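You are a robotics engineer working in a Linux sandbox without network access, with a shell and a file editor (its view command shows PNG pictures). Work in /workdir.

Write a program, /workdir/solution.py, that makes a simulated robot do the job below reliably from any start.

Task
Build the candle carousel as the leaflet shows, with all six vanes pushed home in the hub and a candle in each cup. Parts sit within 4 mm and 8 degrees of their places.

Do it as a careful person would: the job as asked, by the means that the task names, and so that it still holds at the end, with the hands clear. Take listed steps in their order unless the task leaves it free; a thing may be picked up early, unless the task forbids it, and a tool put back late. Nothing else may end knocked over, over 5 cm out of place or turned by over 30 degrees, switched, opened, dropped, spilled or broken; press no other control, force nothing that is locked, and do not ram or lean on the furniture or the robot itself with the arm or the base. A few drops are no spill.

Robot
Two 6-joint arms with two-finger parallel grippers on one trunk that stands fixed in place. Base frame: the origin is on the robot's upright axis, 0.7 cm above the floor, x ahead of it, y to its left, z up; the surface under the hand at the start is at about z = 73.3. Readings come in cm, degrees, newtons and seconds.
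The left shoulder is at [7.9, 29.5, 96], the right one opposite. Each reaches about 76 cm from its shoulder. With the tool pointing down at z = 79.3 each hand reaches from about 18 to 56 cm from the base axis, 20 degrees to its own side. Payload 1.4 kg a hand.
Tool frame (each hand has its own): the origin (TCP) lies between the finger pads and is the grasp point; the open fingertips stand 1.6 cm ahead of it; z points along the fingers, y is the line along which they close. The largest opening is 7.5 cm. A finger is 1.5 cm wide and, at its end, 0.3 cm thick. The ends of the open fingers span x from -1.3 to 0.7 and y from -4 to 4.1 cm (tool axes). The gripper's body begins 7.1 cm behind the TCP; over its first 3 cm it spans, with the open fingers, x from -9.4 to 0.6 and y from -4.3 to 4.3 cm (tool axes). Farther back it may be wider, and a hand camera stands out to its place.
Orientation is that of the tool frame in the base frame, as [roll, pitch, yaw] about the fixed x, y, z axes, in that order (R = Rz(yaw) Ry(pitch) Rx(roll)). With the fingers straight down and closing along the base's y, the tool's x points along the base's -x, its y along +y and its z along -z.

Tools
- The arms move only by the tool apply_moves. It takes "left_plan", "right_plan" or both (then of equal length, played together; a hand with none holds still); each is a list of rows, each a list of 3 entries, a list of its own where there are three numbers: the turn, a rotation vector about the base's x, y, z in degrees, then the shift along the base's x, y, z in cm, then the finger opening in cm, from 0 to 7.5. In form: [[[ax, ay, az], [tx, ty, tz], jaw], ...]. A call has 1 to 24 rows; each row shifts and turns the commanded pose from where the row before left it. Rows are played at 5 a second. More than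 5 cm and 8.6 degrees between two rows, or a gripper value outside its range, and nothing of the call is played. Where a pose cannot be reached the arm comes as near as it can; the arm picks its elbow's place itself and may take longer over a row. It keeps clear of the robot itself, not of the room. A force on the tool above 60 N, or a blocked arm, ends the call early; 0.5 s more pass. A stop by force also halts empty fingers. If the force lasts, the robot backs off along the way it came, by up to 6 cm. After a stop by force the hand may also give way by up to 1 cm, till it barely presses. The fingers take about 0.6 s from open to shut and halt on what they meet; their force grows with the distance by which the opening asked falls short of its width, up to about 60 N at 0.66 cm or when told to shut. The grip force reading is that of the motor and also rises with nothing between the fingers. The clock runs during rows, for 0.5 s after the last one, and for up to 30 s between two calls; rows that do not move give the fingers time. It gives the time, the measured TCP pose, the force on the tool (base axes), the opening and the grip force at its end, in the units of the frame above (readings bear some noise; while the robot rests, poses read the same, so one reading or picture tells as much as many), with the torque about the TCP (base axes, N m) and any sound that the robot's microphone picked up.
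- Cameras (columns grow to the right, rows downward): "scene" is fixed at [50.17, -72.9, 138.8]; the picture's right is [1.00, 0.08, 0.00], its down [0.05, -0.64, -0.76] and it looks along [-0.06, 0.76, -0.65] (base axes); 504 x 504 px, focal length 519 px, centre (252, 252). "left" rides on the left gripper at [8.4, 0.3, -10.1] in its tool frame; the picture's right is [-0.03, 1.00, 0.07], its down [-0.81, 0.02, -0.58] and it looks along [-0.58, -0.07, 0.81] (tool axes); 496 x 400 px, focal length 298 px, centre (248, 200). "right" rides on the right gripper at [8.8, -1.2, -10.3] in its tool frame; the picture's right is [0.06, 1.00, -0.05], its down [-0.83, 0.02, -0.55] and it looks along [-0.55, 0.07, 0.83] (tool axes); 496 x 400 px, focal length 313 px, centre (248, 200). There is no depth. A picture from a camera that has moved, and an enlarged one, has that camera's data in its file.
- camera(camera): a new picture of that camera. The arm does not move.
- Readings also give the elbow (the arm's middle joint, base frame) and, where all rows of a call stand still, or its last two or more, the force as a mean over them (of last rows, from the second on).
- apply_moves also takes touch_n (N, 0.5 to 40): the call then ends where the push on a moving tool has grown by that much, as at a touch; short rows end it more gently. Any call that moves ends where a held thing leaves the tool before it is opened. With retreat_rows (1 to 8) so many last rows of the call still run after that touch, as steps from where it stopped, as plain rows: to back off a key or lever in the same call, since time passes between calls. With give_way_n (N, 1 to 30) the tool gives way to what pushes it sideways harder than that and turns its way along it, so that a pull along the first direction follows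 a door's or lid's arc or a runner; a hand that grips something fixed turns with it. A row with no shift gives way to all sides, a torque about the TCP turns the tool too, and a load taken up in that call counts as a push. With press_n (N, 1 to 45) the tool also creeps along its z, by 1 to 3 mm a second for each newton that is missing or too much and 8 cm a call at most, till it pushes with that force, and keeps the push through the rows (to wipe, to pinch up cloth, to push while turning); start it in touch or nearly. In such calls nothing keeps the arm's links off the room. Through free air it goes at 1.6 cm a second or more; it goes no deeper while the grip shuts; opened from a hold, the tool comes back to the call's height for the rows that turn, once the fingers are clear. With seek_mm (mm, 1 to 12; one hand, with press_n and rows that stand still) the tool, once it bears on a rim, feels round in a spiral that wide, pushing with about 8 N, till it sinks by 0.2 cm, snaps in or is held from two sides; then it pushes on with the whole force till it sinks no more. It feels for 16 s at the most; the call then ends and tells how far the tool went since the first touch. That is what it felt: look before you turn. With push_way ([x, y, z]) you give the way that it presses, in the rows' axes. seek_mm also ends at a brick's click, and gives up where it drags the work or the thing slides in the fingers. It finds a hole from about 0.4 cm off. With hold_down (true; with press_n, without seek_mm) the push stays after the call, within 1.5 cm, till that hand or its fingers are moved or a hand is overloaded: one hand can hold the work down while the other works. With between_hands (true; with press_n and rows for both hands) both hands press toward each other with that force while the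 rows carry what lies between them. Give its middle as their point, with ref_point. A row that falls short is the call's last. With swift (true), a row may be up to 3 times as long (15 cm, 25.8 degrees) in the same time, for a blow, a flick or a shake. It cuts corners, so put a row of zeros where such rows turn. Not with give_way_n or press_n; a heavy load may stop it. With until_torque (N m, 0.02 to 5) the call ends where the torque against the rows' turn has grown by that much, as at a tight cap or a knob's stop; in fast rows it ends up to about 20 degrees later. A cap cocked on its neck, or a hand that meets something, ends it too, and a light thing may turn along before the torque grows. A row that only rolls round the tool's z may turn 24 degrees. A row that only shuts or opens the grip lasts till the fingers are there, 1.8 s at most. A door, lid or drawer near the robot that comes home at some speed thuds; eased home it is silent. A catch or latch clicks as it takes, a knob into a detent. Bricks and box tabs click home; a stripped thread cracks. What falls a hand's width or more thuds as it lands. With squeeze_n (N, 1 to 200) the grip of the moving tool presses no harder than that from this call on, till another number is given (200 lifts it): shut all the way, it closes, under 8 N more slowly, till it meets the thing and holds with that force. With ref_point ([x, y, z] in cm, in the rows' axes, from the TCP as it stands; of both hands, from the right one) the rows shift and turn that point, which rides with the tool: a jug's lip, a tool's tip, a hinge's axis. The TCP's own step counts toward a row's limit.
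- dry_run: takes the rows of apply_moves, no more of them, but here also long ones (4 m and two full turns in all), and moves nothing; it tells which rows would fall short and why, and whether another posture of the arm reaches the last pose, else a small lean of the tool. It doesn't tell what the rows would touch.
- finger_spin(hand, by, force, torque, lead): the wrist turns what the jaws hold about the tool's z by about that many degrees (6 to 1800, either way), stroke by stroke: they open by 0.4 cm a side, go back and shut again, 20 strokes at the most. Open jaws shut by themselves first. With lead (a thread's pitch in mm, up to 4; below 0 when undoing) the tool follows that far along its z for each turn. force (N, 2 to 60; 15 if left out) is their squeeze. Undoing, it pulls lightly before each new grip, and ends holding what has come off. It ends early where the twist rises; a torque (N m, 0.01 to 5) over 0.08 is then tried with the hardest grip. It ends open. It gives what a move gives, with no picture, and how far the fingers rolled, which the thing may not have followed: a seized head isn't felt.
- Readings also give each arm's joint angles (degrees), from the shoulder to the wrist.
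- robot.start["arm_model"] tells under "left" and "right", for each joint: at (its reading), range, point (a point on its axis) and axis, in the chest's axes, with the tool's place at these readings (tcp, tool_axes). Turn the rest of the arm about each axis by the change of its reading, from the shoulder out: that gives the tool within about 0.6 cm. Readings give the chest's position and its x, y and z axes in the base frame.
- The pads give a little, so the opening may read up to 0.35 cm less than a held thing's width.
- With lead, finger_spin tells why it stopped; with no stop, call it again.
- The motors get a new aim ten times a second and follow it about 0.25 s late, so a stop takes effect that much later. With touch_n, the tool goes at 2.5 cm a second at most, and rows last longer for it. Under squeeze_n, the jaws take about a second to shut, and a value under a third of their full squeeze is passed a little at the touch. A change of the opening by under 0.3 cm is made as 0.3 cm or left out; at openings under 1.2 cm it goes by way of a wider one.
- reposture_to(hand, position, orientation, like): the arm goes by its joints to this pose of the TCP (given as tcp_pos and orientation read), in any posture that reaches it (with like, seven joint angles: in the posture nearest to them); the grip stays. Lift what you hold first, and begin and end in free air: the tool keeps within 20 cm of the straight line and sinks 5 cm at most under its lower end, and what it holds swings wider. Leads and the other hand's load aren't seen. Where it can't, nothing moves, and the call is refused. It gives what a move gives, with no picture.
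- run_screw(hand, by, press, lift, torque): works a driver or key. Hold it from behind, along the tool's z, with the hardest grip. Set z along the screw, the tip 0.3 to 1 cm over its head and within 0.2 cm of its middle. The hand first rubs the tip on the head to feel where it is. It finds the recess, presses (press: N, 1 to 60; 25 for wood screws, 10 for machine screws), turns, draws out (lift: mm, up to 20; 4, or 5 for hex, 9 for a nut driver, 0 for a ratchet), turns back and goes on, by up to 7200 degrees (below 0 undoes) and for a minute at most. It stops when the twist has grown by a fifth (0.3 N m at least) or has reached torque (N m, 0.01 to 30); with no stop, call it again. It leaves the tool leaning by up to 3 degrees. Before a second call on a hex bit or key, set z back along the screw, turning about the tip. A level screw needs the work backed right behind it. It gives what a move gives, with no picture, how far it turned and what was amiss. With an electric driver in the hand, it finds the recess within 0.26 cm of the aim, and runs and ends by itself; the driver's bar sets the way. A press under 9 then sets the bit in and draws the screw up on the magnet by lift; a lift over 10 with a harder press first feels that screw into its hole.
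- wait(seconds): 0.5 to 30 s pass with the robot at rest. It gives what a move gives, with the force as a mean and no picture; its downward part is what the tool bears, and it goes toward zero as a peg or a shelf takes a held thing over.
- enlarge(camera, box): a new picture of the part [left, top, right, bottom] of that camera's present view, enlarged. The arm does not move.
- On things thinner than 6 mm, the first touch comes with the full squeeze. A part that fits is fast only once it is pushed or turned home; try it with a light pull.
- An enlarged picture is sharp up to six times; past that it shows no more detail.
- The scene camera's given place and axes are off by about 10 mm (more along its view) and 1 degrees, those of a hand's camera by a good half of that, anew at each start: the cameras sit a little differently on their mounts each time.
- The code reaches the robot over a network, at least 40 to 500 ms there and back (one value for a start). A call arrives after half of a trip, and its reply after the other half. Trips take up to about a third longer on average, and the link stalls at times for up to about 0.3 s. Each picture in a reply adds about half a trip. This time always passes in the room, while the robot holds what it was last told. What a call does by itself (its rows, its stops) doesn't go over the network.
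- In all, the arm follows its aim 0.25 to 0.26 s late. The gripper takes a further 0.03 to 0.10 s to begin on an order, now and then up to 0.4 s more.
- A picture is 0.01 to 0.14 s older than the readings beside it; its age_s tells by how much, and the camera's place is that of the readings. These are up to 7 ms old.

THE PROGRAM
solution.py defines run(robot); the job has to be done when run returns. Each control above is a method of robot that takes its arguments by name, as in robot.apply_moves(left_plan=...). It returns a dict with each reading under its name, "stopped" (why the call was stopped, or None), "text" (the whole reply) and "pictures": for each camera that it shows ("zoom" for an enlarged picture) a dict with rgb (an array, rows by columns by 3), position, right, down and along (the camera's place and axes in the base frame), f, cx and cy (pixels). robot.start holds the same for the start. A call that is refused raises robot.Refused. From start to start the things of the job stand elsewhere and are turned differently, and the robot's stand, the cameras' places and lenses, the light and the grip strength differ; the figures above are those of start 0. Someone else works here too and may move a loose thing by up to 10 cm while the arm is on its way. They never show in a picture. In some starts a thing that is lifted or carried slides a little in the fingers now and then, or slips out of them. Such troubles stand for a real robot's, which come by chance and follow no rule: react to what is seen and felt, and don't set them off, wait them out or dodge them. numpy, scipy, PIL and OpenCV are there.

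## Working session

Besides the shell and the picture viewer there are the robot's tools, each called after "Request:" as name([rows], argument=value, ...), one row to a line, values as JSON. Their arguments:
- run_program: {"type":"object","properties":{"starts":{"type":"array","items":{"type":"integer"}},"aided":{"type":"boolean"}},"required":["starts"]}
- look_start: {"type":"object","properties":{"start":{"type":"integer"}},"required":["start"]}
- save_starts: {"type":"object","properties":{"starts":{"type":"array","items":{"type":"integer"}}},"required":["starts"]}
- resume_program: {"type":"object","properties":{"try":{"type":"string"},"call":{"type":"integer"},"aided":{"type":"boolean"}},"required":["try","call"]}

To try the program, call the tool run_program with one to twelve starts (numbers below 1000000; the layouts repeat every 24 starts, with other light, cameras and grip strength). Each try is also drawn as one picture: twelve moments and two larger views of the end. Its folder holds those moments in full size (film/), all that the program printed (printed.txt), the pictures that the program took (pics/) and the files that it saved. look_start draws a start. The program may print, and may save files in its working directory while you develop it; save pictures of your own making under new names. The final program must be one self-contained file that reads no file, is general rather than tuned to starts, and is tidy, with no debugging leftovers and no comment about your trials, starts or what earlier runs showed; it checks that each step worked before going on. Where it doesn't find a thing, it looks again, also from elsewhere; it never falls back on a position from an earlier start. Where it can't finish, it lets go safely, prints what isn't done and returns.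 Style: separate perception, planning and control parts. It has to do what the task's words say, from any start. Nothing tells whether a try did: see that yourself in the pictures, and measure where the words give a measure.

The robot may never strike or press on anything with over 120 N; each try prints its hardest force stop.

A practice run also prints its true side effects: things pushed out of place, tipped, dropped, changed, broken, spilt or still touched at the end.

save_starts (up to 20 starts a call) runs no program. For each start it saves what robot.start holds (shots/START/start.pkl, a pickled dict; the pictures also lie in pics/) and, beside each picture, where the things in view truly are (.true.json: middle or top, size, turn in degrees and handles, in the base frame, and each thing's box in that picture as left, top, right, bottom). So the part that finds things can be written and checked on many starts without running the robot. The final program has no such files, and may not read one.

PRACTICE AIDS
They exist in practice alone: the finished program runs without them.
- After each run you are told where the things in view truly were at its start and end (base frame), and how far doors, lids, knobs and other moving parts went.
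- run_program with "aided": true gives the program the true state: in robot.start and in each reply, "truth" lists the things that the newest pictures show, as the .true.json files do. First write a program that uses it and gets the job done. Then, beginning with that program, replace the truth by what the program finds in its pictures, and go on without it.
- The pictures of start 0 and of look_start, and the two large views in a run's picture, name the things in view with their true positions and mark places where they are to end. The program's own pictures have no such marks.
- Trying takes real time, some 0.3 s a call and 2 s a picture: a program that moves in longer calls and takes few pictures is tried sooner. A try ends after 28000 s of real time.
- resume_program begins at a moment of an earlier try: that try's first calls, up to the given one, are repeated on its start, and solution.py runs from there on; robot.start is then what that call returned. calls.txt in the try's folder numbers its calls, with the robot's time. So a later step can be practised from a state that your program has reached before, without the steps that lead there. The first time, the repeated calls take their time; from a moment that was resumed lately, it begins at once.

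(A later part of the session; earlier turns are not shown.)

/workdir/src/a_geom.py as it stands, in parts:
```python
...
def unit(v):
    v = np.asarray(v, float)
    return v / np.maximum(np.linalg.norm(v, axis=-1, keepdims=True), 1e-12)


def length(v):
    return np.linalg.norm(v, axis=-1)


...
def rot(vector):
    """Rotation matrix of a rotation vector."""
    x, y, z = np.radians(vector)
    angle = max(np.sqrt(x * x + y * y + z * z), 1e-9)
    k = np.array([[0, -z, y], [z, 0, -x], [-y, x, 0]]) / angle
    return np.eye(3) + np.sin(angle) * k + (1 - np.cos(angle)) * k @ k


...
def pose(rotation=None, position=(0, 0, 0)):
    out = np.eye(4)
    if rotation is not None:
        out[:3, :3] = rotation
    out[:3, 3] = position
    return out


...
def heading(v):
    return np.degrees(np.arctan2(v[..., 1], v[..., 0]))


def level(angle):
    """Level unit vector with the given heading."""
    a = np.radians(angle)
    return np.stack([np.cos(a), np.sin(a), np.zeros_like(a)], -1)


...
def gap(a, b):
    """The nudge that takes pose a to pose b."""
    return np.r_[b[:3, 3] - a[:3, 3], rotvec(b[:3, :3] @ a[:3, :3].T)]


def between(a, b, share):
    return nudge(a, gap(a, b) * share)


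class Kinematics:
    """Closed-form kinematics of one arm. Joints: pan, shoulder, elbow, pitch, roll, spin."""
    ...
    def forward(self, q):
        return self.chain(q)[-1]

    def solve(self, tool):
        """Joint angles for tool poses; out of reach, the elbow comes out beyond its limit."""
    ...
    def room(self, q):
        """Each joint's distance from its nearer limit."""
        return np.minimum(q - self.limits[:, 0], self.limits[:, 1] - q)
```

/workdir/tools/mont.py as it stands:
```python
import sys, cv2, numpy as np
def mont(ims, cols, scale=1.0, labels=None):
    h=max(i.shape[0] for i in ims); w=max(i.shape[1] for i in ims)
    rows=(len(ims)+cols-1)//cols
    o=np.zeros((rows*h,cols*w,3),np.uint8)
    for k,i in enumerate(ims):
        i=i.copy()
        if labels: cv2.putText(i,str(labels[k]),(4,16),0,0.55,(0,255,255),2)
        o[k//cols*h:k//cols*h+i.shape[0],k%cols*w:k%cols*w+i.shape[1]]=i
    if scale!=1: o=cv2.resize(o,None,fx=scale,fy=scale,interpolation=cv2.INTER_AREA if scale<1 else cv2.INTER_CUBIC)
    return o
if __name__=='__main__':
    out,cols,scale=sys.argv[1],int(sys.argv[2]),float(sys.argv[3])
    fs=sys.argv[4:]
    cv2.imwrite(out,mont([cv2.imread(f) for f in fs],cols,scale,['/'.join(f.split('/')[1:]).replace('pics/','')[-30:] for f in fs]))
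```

```bash
cd /workdir && cat > tools/devarm.py <<'E'
import pickle, time, os, sys
np.set_printoptions(precision=2,suppress=True,linewidth=200)
LOG=open('log.txt','w',buffering=1)
def log(*a): print(*a,file=LOG)
def tool_pose(p,yaw=0,tilt=0,lean=0):
    return pose(rot(Z*yaw)@rot(X*lean)@rot(-Y*tilt)@np.diag([-1.,1,-1]),p)
class Dev:
    def __init__(s,robot):
        s.robot=robot; s.r=d=robot.start; s.shots=[]
        am=d.get('arm_model') or pickle.load(open('/workdir/shots/0/start.pkl','rb'))['arm_model']
        s.K={h:Kinematics(am[h],np.array(d['chest position'])) for h in('left','right')}
        s.C={h:s.rd(h) for h in s.K}; s.jaw={h:7.5 for h in s.K}; s.hist={h:[s.q(h)] for h in s.K}
    def rd(s,h): return pose(Rotation.from_euler('xyz',s.r[h+'_orientation'],degrees=True).as_matrix(),s.r[h+'_tcp_pos'])
    def q(s,h): return s.K[h].solve(s.rd(h))
    def go(s,h,T,jaw=None,still=1,joint=True,step=4,**kw):
        K=s.K[h]; C=s.C[h]
        if jaw is not None: s.jaw[h]=jaw
        q0,q1=K.solve(C),K.solve(T)
        if K.room(q1).min()<3: log('UNREACHABLE',h,T[:3,3],q1); return False
        g=gap(C,T); n=max(1,int(np.ceil(max(length(g[:3])/step*1.3,length(g[3:])/6,np.abs(q1-q0).max()/6))))
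        rows=[]
        for k in range(1,n+1):
            N=K.forward(q0+(q1-q0)*k/n) if joint else between(s.C[h],T,k/n)
            g=gap(C,N); C=N; rows.append([g[3:].tolist(),g[:3].tolist(),s.jaw[h]])
        rows+=[[[0,0,0],[0,0,0],s.jaw[h]]]*still
        for i in range(0,len(rows),24):
            s.r=s.robot.apply_moves(**{h+'_plan':rows[i:i+24]},**kw)
            if s.r['stopped']: log('STOP',s.r['stopped']); break
        s.C[h]=T; s.hist[h].append(s.q(h))
        extra=[l for l in s.r['text'].split('\n') if not l.startswith(('time','left_','right_','chest','left joints','right joints'))]
        log(h,T[:3,3],'q',q1,'lag',q1-s.q(h),'F',s.r[h+'_ft_force'],'w',s.r[h+'_grip_width'],extra)
        return True
    def pic(s,cam,at=None,span=None):
        if at is None: r=s.robot.camera(camera=cam); p=r['pictures'][cam]; s.last=p
        else:
            c=s.last; v=np.array(at)-c['position']; z=v@c['along']
            u=c['cx']+c['f']*(v@c['right'])/z; w=c['cy']+c['f']*(v@c['down'])/z; e=max(c['f']*span/z/2,35)
            H,W=c['rgb'].shape[:2]
            b=[int(max(u-e,0)),int(max(w-e,0)),int(min(u+e,W)),int(min(w+e,H))]
            if b[2]-b[0]<20 or b[3]-b[1]<20: return
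            r=s.robot.enlarge(camera=cam,box=b); p=r['pictures']['zoom']; p['box']=b
            log('zoom',b,p['rgb'].shape,p['f']/c['f'],p['cx'],p['cy'])
        s.shots.append(dict(cam=cam,pic=p,T={h:s.rd(h) for h in s.K},read={k:v for k,v in s.r.items() if k not in('pictures','text','truth')},truth=r.get('truth'),hist={h:s.hist[h][-3:] for h in s.K}))
        return p
    def save(s): pickle.dump(s.shots,open('shots.pkl','wb'))
E
cat > /tmp/exp.py <<'E'
def run(robot):
    D=Dev(robot)
    th={}
    for t in robot.start['truth']: th.setdefault(t['name'].split()[-1],[]).append(np.array(t['centre']))
    base=np.array([50,11,77.])
    D.go('left',tool_pose((28,50,100),45,20)); D.go('right',tool_pose((28,-45,100),-45,20))
    D.pic('scene'); D.pic('scene',base,24); D.pic('scene',th['turntable'][0],20); D.pic('scene',th['post'][0],20); D.pic('scene',th['bridge'][0]+[3,-5,0],26)
    D.pic('scene',[48,-6,76],26); D.pic('scene',[52,-20,76],30)
    D.go('left',tool_pose((36,26,96),5,40))
    D.go('left',tool_pose((35,26,86),10,42))
    D.pic('left'); D.pic('left',th['turntable'][0]-[0,0,5],12); D.pic('left',th['turntable'][0]+[0,0,5],12)
    D.pic('left',th['hub'][0],8); D.pic('left',th['post'][1]+[0,2,4],11); D.pic('left',th['post'][1]+[0,2,-4],11); D.pic('left',th['candle'][2],7)
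    D.go('left',tool_pose((36,26,92),5,35))
    D.go('left',tool_pose((38,18,88),-25,30))
    D.pic('left'); D.pic('left',base,22); D.pic('left',base,8)
    D.go('right',tool_pose((36,-20,92),10,20))
    D.go('right',tool_pose((42,-20,84),0,25))
    D.pic('right'); D.pic('right',[50,-21,77],13)
    D.go('right',tool_pose((50,-10,85),-80,15))
    D.pic('right'); D.pic('right',[50,-18,77],8)
    D.go('right',tool_pose((50,-22,83),90,0))
    D.pic('right'); D.pic('right',[50,-21,77],13)
    D.go('right',tool_pose((50,-22,83),90,0),jaw=1.5,still=3)
    D.pic('right'); D.pic('right',[50,-22,83],8)
    D.go('right',tool_pose((36,-5,92),80,0),jaw=3)
    D.go('left',tool_pose((42,14,94),-110,30))
    D.pic('left'); D.pic('right');  D.pic('left',[36,-5,95],12); D.pic('right',[42,14,95],20)
    D.go('right',tool_pose((36,-5,92),-20,0),jaw=3)
    D.pic('left'); D.pic('left',[33,-5,97],22)
    D.save()
E
cat src/a_geom.py tools/devarm.py /tmp/exp.py > solution.py
```

```text
(no output)
```

Request:
run_program(starts=[7], aided=true)

```text
start 7: the program ran to its end; ended at 47 s after 46 calls; force stops 0; side effects: none; picture: runs/007_start7/film.png
truly, at the start (base frame, cm): carousel turntable middle [52.6, 28.6, 84.8], turned 144.0 degrees; carousel post middle [53.9, 47.3, 83.8], turned -117.0 degrees; carousel post middle [54.4, 41.5, 83.8], turned -165.0 degrees; carousel bridge middle [37.0, 40.8, 76.0], turned 90.0 degrees; vane hub middle [41.6, 29.9, 77.8], turned 98.0 degrees; carousel vane middle [40.4, -6.6, 77.4], turned 14.0 degrees; carousel vane middle [54.9, -1.5, 76.1], turned -164.0 degrees; carousel vane middle [66.5, -15.5, 75.4], turned -121.0 degrees; carousel vane middle [42.3, -26.5, 76.2], turned -101.0 degrees; carousel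 vane middle [49.8, -20.8, 77.3], turned -85.0 degrees; carousel vane middle [58.5, -20.1, 77.3], turned -85.0 degrees; carousel candle middle [42.7, 48.7, 78.1], turned -122.0 degrees; carousel candle middle [45.6, 47.9, 78.1], turned 171.0 degrees; carousel candle middle [41.9, 36.3, 78.1], turned 167.0 degrees; carousel candle middle [36.0, 10.7, 78.1], turned -119.0 degrees; carousel project board middle [47.2, 11.4, 75.9], turned -85.0 degrees
truly, at the end (base frame, cm): carousel turntable middle [52.6, 28.6, 84.8], turned 144.0 degrees; carousel post middle [53.9, 47.3, 83.8], turned -117.0 degrees; carousel post middle [54.4, 41.5, 83.8], turned -165.0 degrees; carousel bridge middle [37.0, 40.8, 76.0], turned 90.0 degrees; vane hub middle [41.6, 29.9, 77.8], turned 98.0 degrees; carousel vane middle [40.4, -6.6, 77.4], turned 14.0 degrees; carousel vane middle [54.9, -1.5, 76.1], turned -164.0 degrees; carousel vane middle [66.5, -15.5, 75.4], turned -121.0 degrees; carousel vane middle [42.3, -26.5, 76.2], turned -101.0 degrees; carousel vane middle [49.8, -20.8, 77.3], turned -85.0 degrees; carousel vane middle [58.5, -20.1, 77.3], turned -85.0 degrees; carousel candle middle [42.7, 48.7, 78.1], turned -122.0 degrees; carousel candle middle [45.6, 47.9, 78.1], turned 171.0 degrees; carousel candle middle [41.9, 36.3, 78.1], turned 167.0 degrees; carousel candle middle [36.0, 10.7, 78.1], turned -119.0 degrees; carousel base middle [50.1, 11.7, 77.1], turned -85.0 degrees
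```

```bash
cd /workdir; cat runs/007_start7/log.txt; F=($(ls runs/007_start7/pics/*.png | tail -n +4)); echo ${#F[@]}; python3 tools/mont.py v/a.png 4 1 ${F[@]:7:12};  python3 tools/mont.py v/b.png 4 1 ${F[@]:19:12}
```

```text
left [ 28.  50. 100.] q [ 42.1   -3.31 103.09  60.25   0.99  -2.72] lag [ 0.26 -0.39  0.13 -0.73  0.27  0.55] F [3.2, 1.7, 2.3] w 7.5 []
right [ 28. -45. 100.] q [-33.65  -9.84 108.8   61.41  -3.86  10.68] lag [ 0.12 -0.65  0.57 -0.66 -0.99  0.91] F [4.2, -0.8, 3.8] w 7.5 []
zoom [170, 201, 267, 298] (504, 504, 3) 5.196432707899005 426.1 265.0
zoom [100, 230, 190, 319] (504, 504, 3) 5.600648598563818 851.2 126.0
zoom [25, 274, 116, 365] (504, 504, 3) 5.539031735001158 1257.2 -121.8
zoom [101, 288, 212, 399] (504, 504, 3) 4.541116516099144 685.6 -163.5
zoom [227, 168, 329, 270] (504, 504, 3) 4.941857771600649 123.5 415.1
zoom [255, 121, 369, 236] (504, 504, 3) 4.383136437340746 -11.0 574.1
left [36. 26. 96.] q [-11.57 -18.62 130.73  29.08  10.57 -12.84] lag [-0.2  -1.02  0.6  -0.71  0.96 -0.65] F [4.2, -1.0, 1.5] w 7.5 []
left [35. 26. 86.] q [-14.19 -11.31 151.11   0.8   15.92 -18.46] lag [-0.43  0.33  0.89 -1.35  0.87 -0.51] F [-1.1, -0.1, 2.7] w 7.5 []
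zoom [201, 112, 317, 227] (400, 496, 3) 3.4786324786324787 209.7 306.1
zoom [209, 206, 332, 329] (400, 496, 3) 3.252136752136752 174.8 -19.5
zoom [234, 38, 349, 153] (400, 496, 3) 3.4786324786324787 96.7 563.5
zoom [350, 183, 450, 283] (400, 496, 3) 4.000328731097962 -360.0 68.0
zoom [338, 115, 434, 211] (400, 496, 3) 4.166995397764628 -327.0 354.2
zoom [329, 48, 425, 144] (400, 496, 3) 4.166995397764628 -289.5 633.3
left [36. 26. 92.] q [-10.65 -12.55 133.52  25.04   8.9  -12.93] lag [ 0.69 -1.1  -0.71  1.17 -0.93  0.75] F [0.5, -1.1, -3.6] w 7.5 []
left [38. 18. 88.] q [-19.9    3.14 127.28  19.68  -2.55   4.42] lag [ 0.18  0.76 -0.78 -1.02 -0.95  1.34] F [-4.6, 2.0, -0.4] w 7.5 []
zoom [135, 54, 352, 271] (400, 496, 3) 1.8435239973701512 256.3 269.1
zoom [204, 123, 283, 202] (400, 496, 3) 5.0637738330046025 270.8 389.9
right [ 36. -20.  92.] q [ 18.85   2.49 115.63  42.1   -3.02   8.32] lag [ 0.13  0.26  1.24 -0.88 -0.68 -0.6 ] F [0.5, 0.2, 3.2] w 7.5 []
right [ 42. -20.  84.] q [ 16.86  17.81 118.1   20.04  -7.04  15.36] lag [-0.31  0.08  1.46 -1.42 -0.81  0.46] F [-0.5, 0.4, 2.5] w 7.5 []
zoom [134, 71, 292, 228] (400, 496, 3) 2.5481535119478638 337.2 328.7
right [ 50. -10.  85.] q [ 24.5   55.13  52.01  76.7  -14.51 104.98] lag [ 0.21  1.36 -1.37  0.97 -0.59  0.82] F [-8.3, -4.1, -0.6] w 7.5 []
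zoom [169, 123, 262, 215] (400, 496, 3) 4.348660391020999 389.3 334.8
right [ 50. -22.  83.] q [ 15.73  47.39  72.05  60.55   0.   -74.27] lag [-0.43 -1.83  0.76 -0.66  0.52 -1.05] F [7.4, 3.4, -1.4] w 7.5 []
zoom [123, 49, 333, 258] (400, 496, 3) 1.9141926140477916 286.3 289.0
right [ 50. -22.  83.] q [ 15.73  47.39  72.05  60.55   0.   -74.27] lag [-0.44 -1.91  0.88 -0.79  0.51 -0.76] F [2.5, 1.6, -1.0] w 1.47 []
zoom [137, 109, 323, 295] (400, 496, 3) 2.15097755249819 286.7 195.7
right [36. -5. 92.] q [ 43.63  35.47  71.58  72.95   0.   -36.37] lag [-0.08 -1.78 -0.14  0.65 -0.03  1.01] F [2.4, 1.2, -1.9] w 2.97 []
left [42. 14. 94.] q [-17.41  27.86  78.89  74.74 -29.97  92.99] lag [ 0.28  1.29 -1.07  0.79 -0.97  1.09] F [-6.9, 0.8, -2.2] w 7.5 []
zoom [67, 88, 419, 400] (400, 496, 3) 1.4120202751629254 254.4 143.6
zoom [69, 297, 325, 400] (400, 496, 3) 1.937726285300507 346.8 12.5
right [36. -5. 92.] q [34.53 32.8  75.82 71.38  0.   54.53] lag [-0.12 -1.57  0.89 -0.54  0.03  1.09] F [5.2, 4.0, 0.5] w 2.97 []
zoom [154, 200, 368, 400] (400, 496, 3) 2.0 222.0 0.0
31
```

View /workdir/v/a.png

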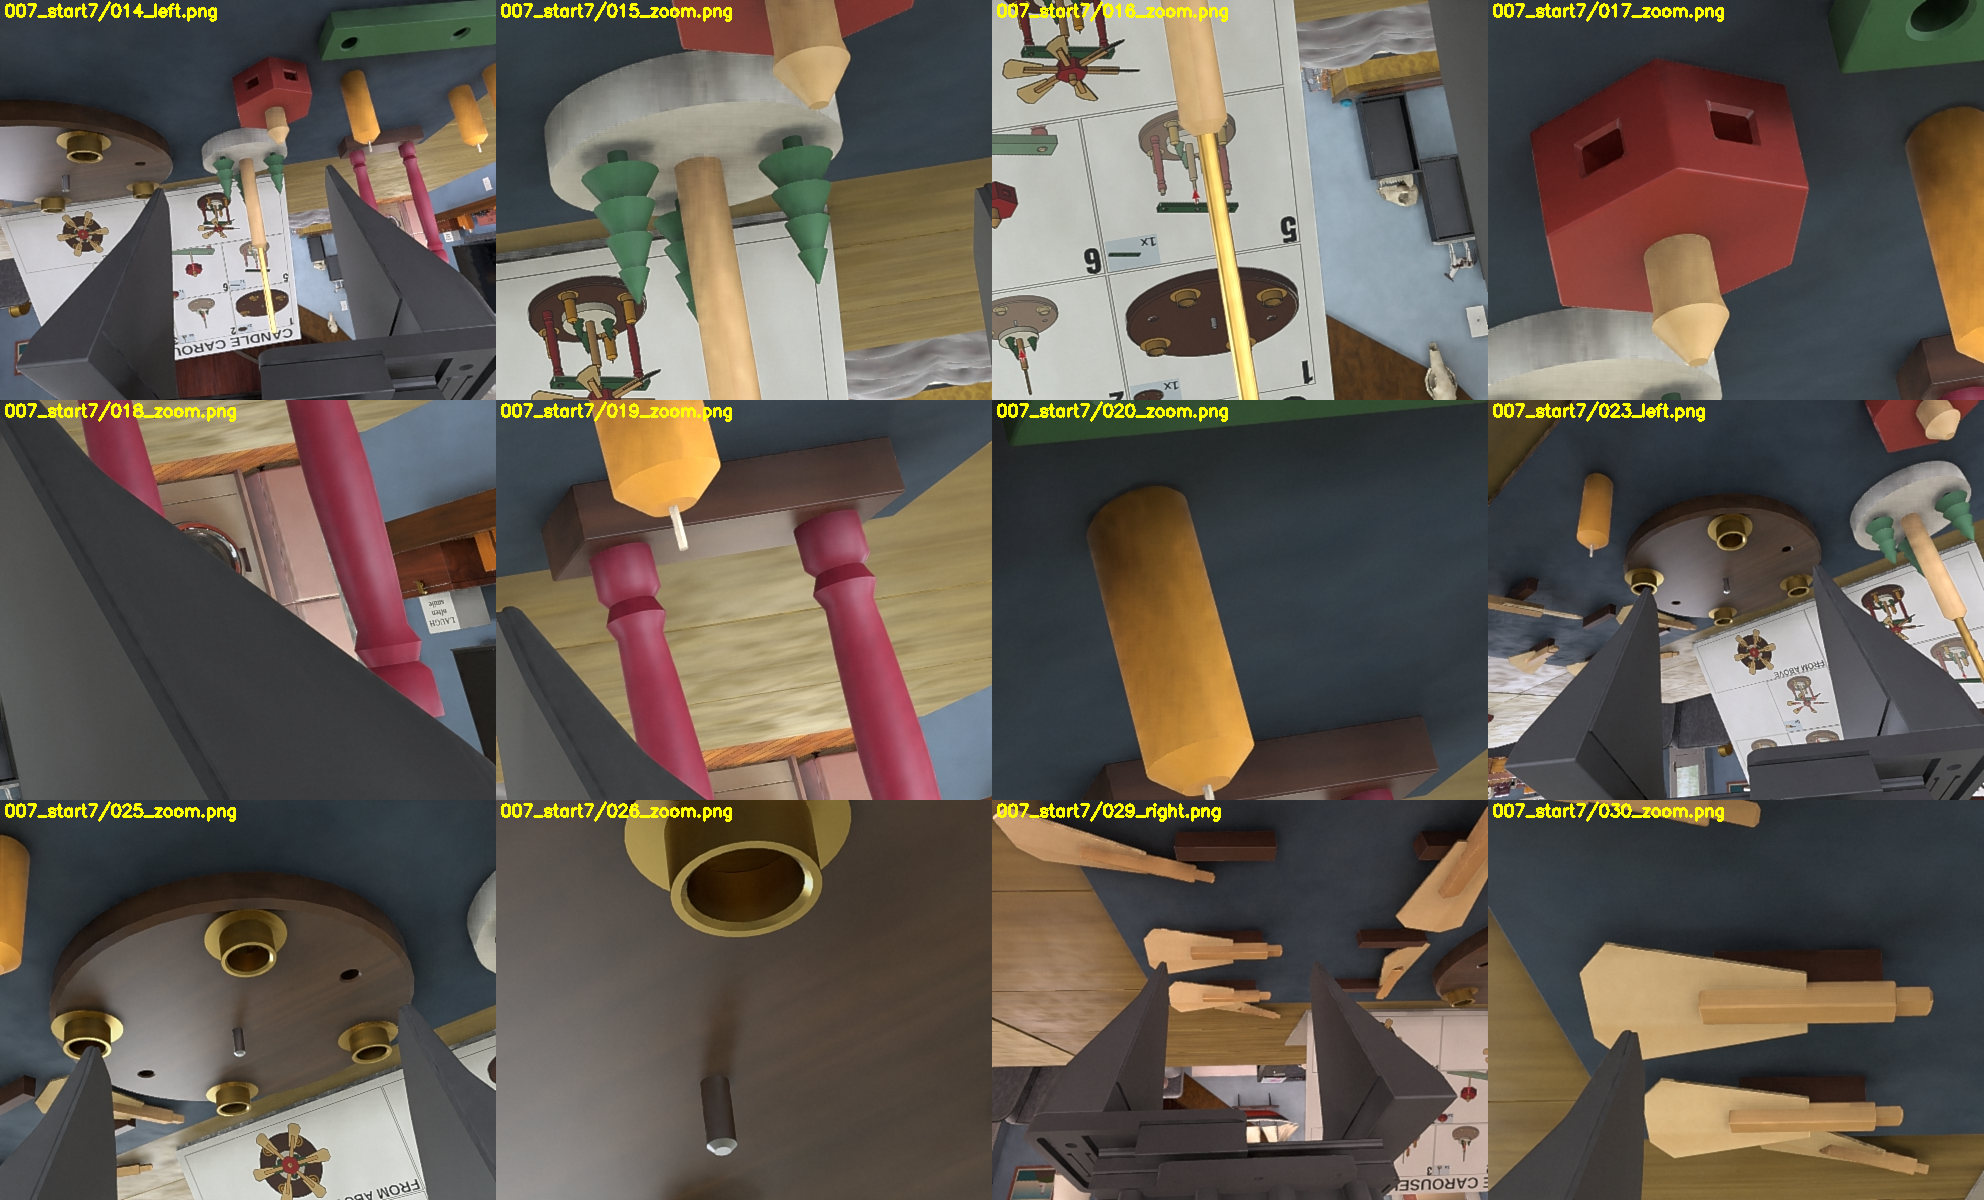

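View /workdir/v/b.png

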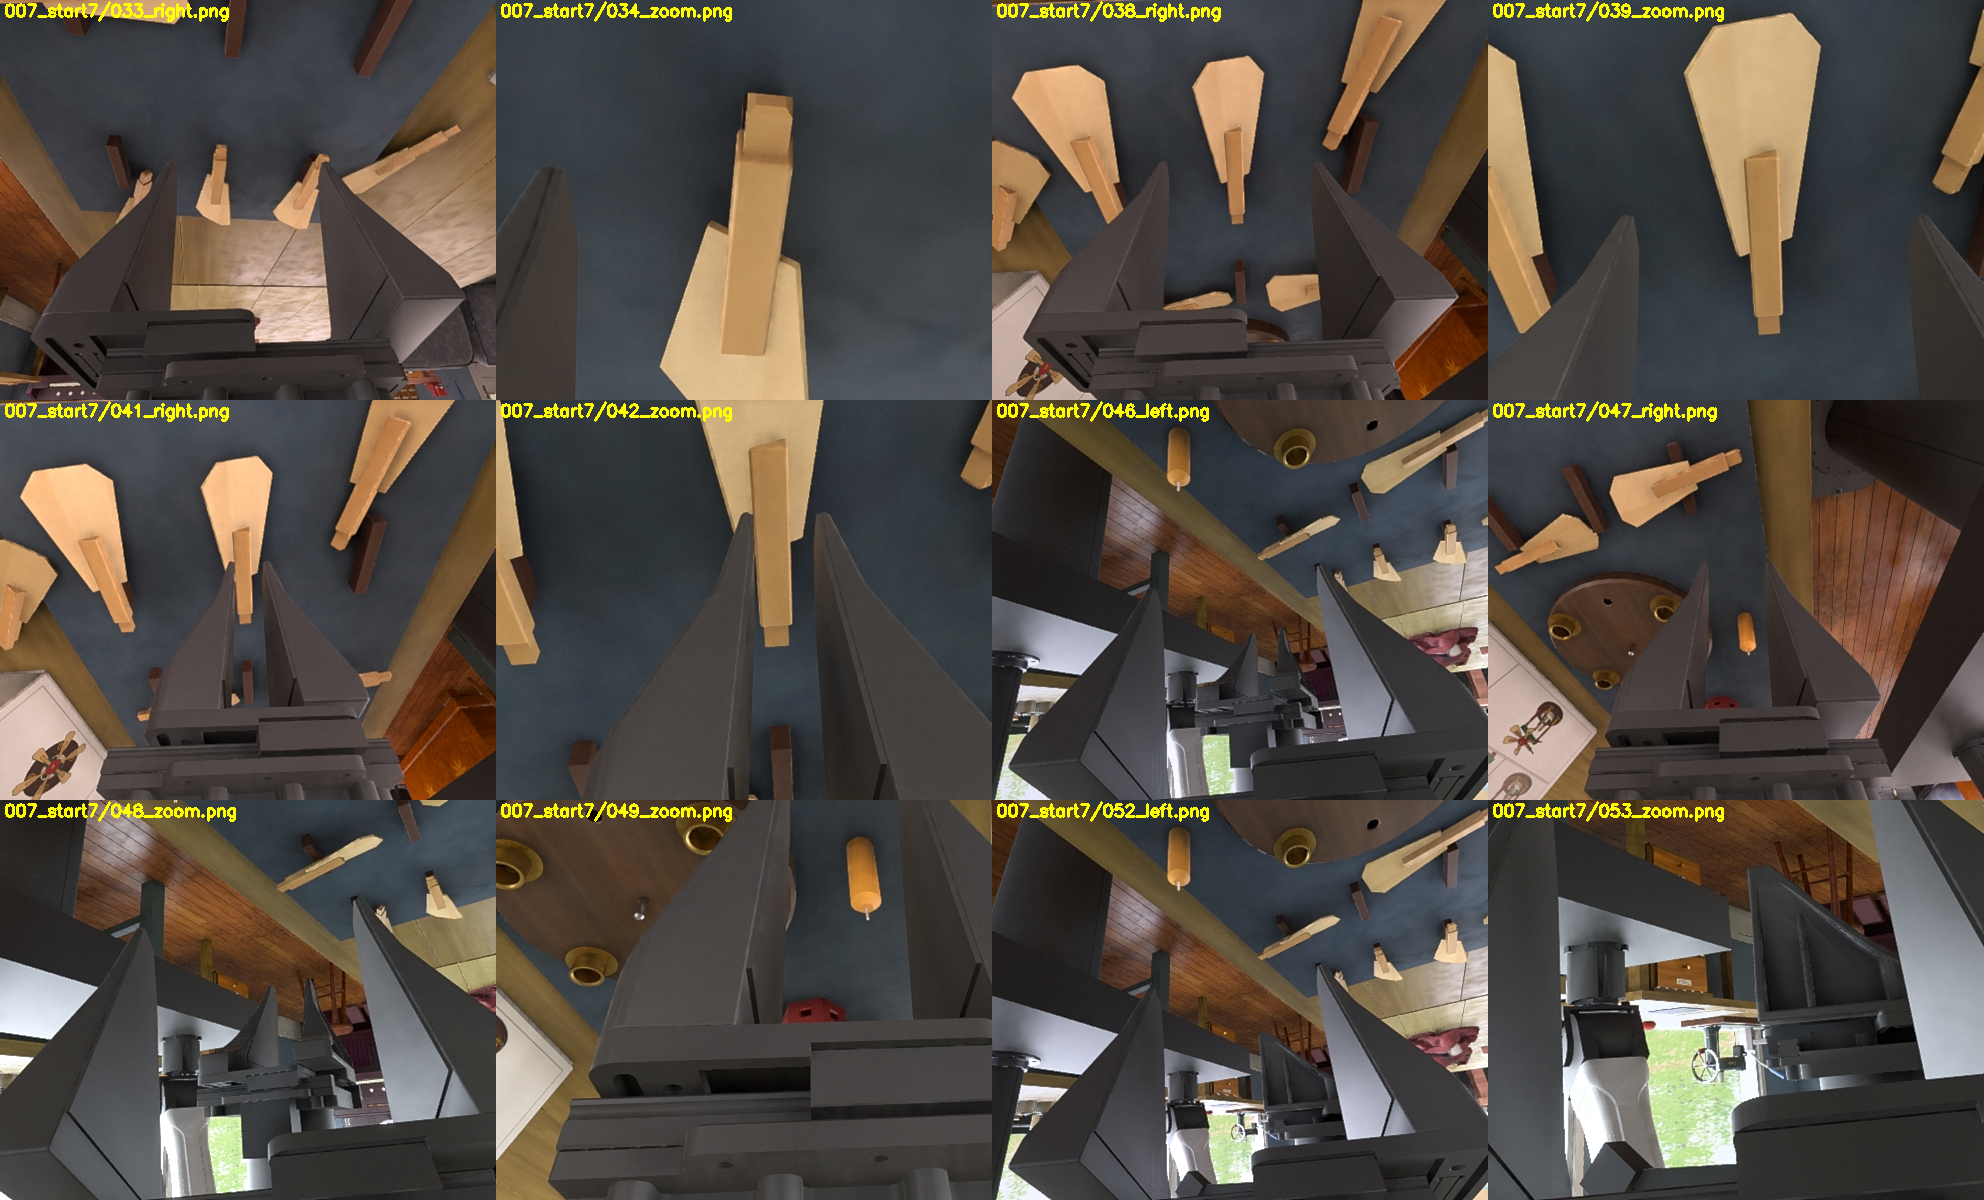

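```bash
cd /workdir
cat > src/b_shapes.py <<'E'
# ----------------------------------------------------------------------------------------
# Models: the shapes of the kit's parts and of the hand.
# ----------------------------------------------------------------------------------------

PLAIN, WOOD, WAX, RED, GREEN, WHITE, BRASS, BROWN, GREY = range(9)


def spaced(a, b, step):
    """Evenly spaced points between two points, the ends left out."""
    a, b = np.asarray(a, float), np.asarray(b, float)
    n = max(1, int(round(length(b - a) / step)))
    return a + (b - a) * ((np.arange(n) + 0.5) / n)[:, None]


def block(xs, ys, zs):
    return np.array(list(itertools.product(xs, ys, zs)), float)


class Shape:
    """A union of convex solids, with the edges that a camera can see on it."""

    def __init__(self, step=0.25):
        self.step = step
        self.edges = np.zeros((0, 14))  # point, direction, two face normals, crease flag, paint
        self.flanks = np.zeros((0, 7))  # axis point, radius, normal (radial, axial), paint
        self.planes = np.zeros((0, 4))
        self.firsts = []
        self.solids = []

    def _add_edges(self, points, *rest):
        columns = [np.broadcast_to(c, (len(points), np.shape(c)[-1])) for c in rest]
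        self.edges = np.vstack([self.edges, np.hstack([points] + columns)])

    def solid(self, corners):
        """Add a convex solid that hides and obstructs, but has no edges to be matched."""
        hull = ConvexHull(corners)
        self.firsts.append(len(self.planes))
        self.planes = np.vstack([self.planes, np.unique(hull.equations.round(5), axis=0)])
        self.solids.append(hull.points[hull.vertices])
        points = np.vstack(self.solids)
        self.middle = (points.min(0) + points.max(0)) / 2
        self.radius = length(points - self.middle).max()
        return self

    def faceted(self, corners, paint):
        hull = ConvexHull(corners)
        for a, others in enumerate(hull.neighbors):
            for b in others[others > a]:
                na, nb = hull.equations[a, :3], hull.equations[b, :3]
                if na @ nb < 0.999:
                    p, q = hull.points[np.intersect1d(hull.simplices[a], hull.simplices[b])]
                    self._add_edges(spaced(p, q, self.step), unit(q - p), na, nb,
                                    [na @ nb < 0.3], [paint])
        return self.solid(corners)

    def turned(self, profile, paint, at=(0, 0, 0), creases=()):
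        """Add a body of revolution; the profile lists (radius, height) from the bottom up."""
        profile = np.array([(0, profile[0][1]), *profile, (0, profile[-1][1])], float)
        normals = unit(np.diff(profile, axis=0))[:, ::-1] * (1, -1)
        for i, (r, z) in enumerate(profile[1:-1]):
            count = max(8, int(2 * np.pi * r / self.step))
            out = level(np.arange(count) * 360 / count)
            na, nb = (n[0] * out + n[1] * Z for n in normals[i:i + 2])
            self._add_edges(at + r * out + z * Z, np.cross(Z, out), na, nb, [i in creases], [paint])
        ring = level(np.arange(0, 360, 15 if profile[:, 0].max() > 3 else 36))
        for a, b, normal in zip(profile, profile[1:], normals):
            if normal[0] > 0.1:
                self.solid(np.vstack([at + r * ring + z * Z for r, z in (a, b)]))
                rows = [[*(at + z * Z), r, *normal, paint] for r, z in spaced(a, b, self.step)]
                self.flanks = np.vstack([self.flanks, rows])
        return self

    def mark(self, line, normal, paint=PLAIN, step=None):
        """Add a visible line on a face, such as the rim of a hole."""
        for p, q in zip(line, line[1:]):
            self._add_edges(spaced(p, q, step or self.step), unit(q - p), normal, normal,
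                            [True], [paint])
        return self

    def hole(self, at, radius):
        return self.mark(at + radius * level(np.arange(0, 361, 20)), Z)

    def outline(self, eye):
        """Visible edge points, their directions, outward normals (0 at creases) and paints."""
        e = self.edges
        sight = unit(eye - e[:, :3])
        a, b = np.sum(sight * e[:, 6:9], 1), np.sum(sight * e[:, 9:12], 1)
        rim = a * b < 0
        keep = rim | ((np.minimum(a, b) > 0.15) & (e[:, 12] > 0))
        found = [np.c_[e[:, :6], (e[:, 6:9] + e[:, 9:12]) * rim[:, None], e[:, 13]][keep]]
        f = self.flanks
        sight = eye - f[:, :3]
        cosine = (f[:, 3] - f[:, 5] / f[:, 4] * sight[:, 2]) / (length(sight[:, :2]) + 1e-9)
        seen = np.abs(cosine) < 0.98
        f, azimuth, spread = f[seen], heading(sight[seen]), np.degrees(np.arccos(cosine[seen]))
        for out in (level(azimuth + spread), level(azimuth - spread)):
            found.append(np.c_[f[:, :3] + f[:, 3:4] * out, f[:, 4:5] * Z - f[:, 5:6] * out,
                               f[:, 4:5] * out + f[:, 5:6] * Z, f[:, 6]])
        found = np.vstack(found)
        found = found[~self.hides(found[:, :3], eye)]
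        return found[:, :3], found[:, 3:6], found[:, 6:9], found[:, 9].astype(int)

    def hides(self, points, eye, grow=-0.015):
        """Which points have this shape between them and the eye."""
        start = points + 0.25 * unit(eye - points)
        a = (start @ self.planes[:, :3].T + self.planes[:, 3] - grow).astype(np.float32)
        slope = (self.planes @ np.r_[eye, 1] - grow).astype(np.float32) - a + np.float32(1e-7)
        share = -a / slope
        enter = np.maximum.reduceat(np.where(slope < 0, share, 0), self.firsts, axis=1)
        leave = np.minimum.reduceat(np.where(slope > 0, share, 1), self.firsts, axis=1)
        return (np.maximum(enter, 0) < np.minimum(leave, 1)).any(1)

    def distance(self, points):
        """A lower bound on the distance of points from the shape, negative inside it."""
        outside = points @ self.planes[:, :3].T + self.planes[:, 3]
        return np.maximum.reduceat(outside, self.firsts, axis=-1).min(-1)


E
cat > tools/view.py <<'E'
import pickle,sys,cv2,numpy as np
sys.path.insert(0,'/workdir/tools')
from mont import mont
S=pickle.load(open(sys.argv[1],'rb')); idx=list(map(int,sys.argv[4:]))
cv2.imwrite('/workdir/v/a.png',mont([S[i]['pic']['rgb'][:,:,::-1] for i in idx],int(sys.argv[2]),float(sys.argv[3]),idx))
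E
python3 tools/view.py runs/007_start7/shots.pkl 3 1.3 1 2 3 4 5 6; python3 -c "
import pickle
S=pickle.load(open('/workdir/runs/007_start7/shots.pkl','rb'))
seen=set()
for s in S:
  for t in s['truth']:
    if t['name'] not in seen: seen.add(t['name']); print(t)
print(S[0]['pic']['position'])
"
```

```text
{'name': 'carousel turntable', 'centre': [52.6, 28.6, 84.8], 'size': [8.9, 8.9, 18.7], 'yaw': 144.0, 'tilt': 0, 'foot_top_z': [75.5, 94.2]}
{'name': 'carousel post', 'centre': [53.9, 47.3, 83.8], 'size': [1.6, 1.6, 16.1], 'yaw': -117.0, 'tilt': 0, 'foot_top_z': [75.8, 91.9]}
{'name': 'carousel bridge', 'centre': [37.0, 40.8, 76.0], 'size': [16.6, 2.5, 1.2], 'yaw': 90.0, 'tilt': 0, 'foot_top_z': [75.5, 76.6]}
{'name': 'vane hub', 'centre': [41.6, 29.9, 77.8], 'size': [5.0, 5.8, 4.7], 'yaw': 98.0, 'tilt': 0, 'foot_top_z': [75.5, 80.2]}
{'name': 'carousel vane', 'centre': [40.4, -6.6, 77.4], 'size': [11.2, 3.8, 2.2], 'yaw': 14.0, 'tilt': 7, 'foot_top_z': [76.0, 78.7]}
{'name': 'carousel candle', 'centre': [42.7, 48.7, 78.1], 'size': [1.7, 1.7, 5.3], 'yaw': -122.0, 'tilt': 0, 'foot_top_z': [75.5, 80.8]}
{'name': 'carousel project board', 'centre': [47.2, 11.4, 75.9], 'size': [80.9, 29.9, 2.5], 'yaw': -85.0, 'tilt': 0, 'foot_top_z': [74.6, 77.1]}
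{'name': 'carousel base', 'centre': [50.1, 11.7, 77.1], 'size': [19.3, 19.3, 3.3], 'yaw': -85.0, 'tilt': 0, 'foot_top_z': [75.5, 78.7]}
[ 20.06  22.7  179.02]
```

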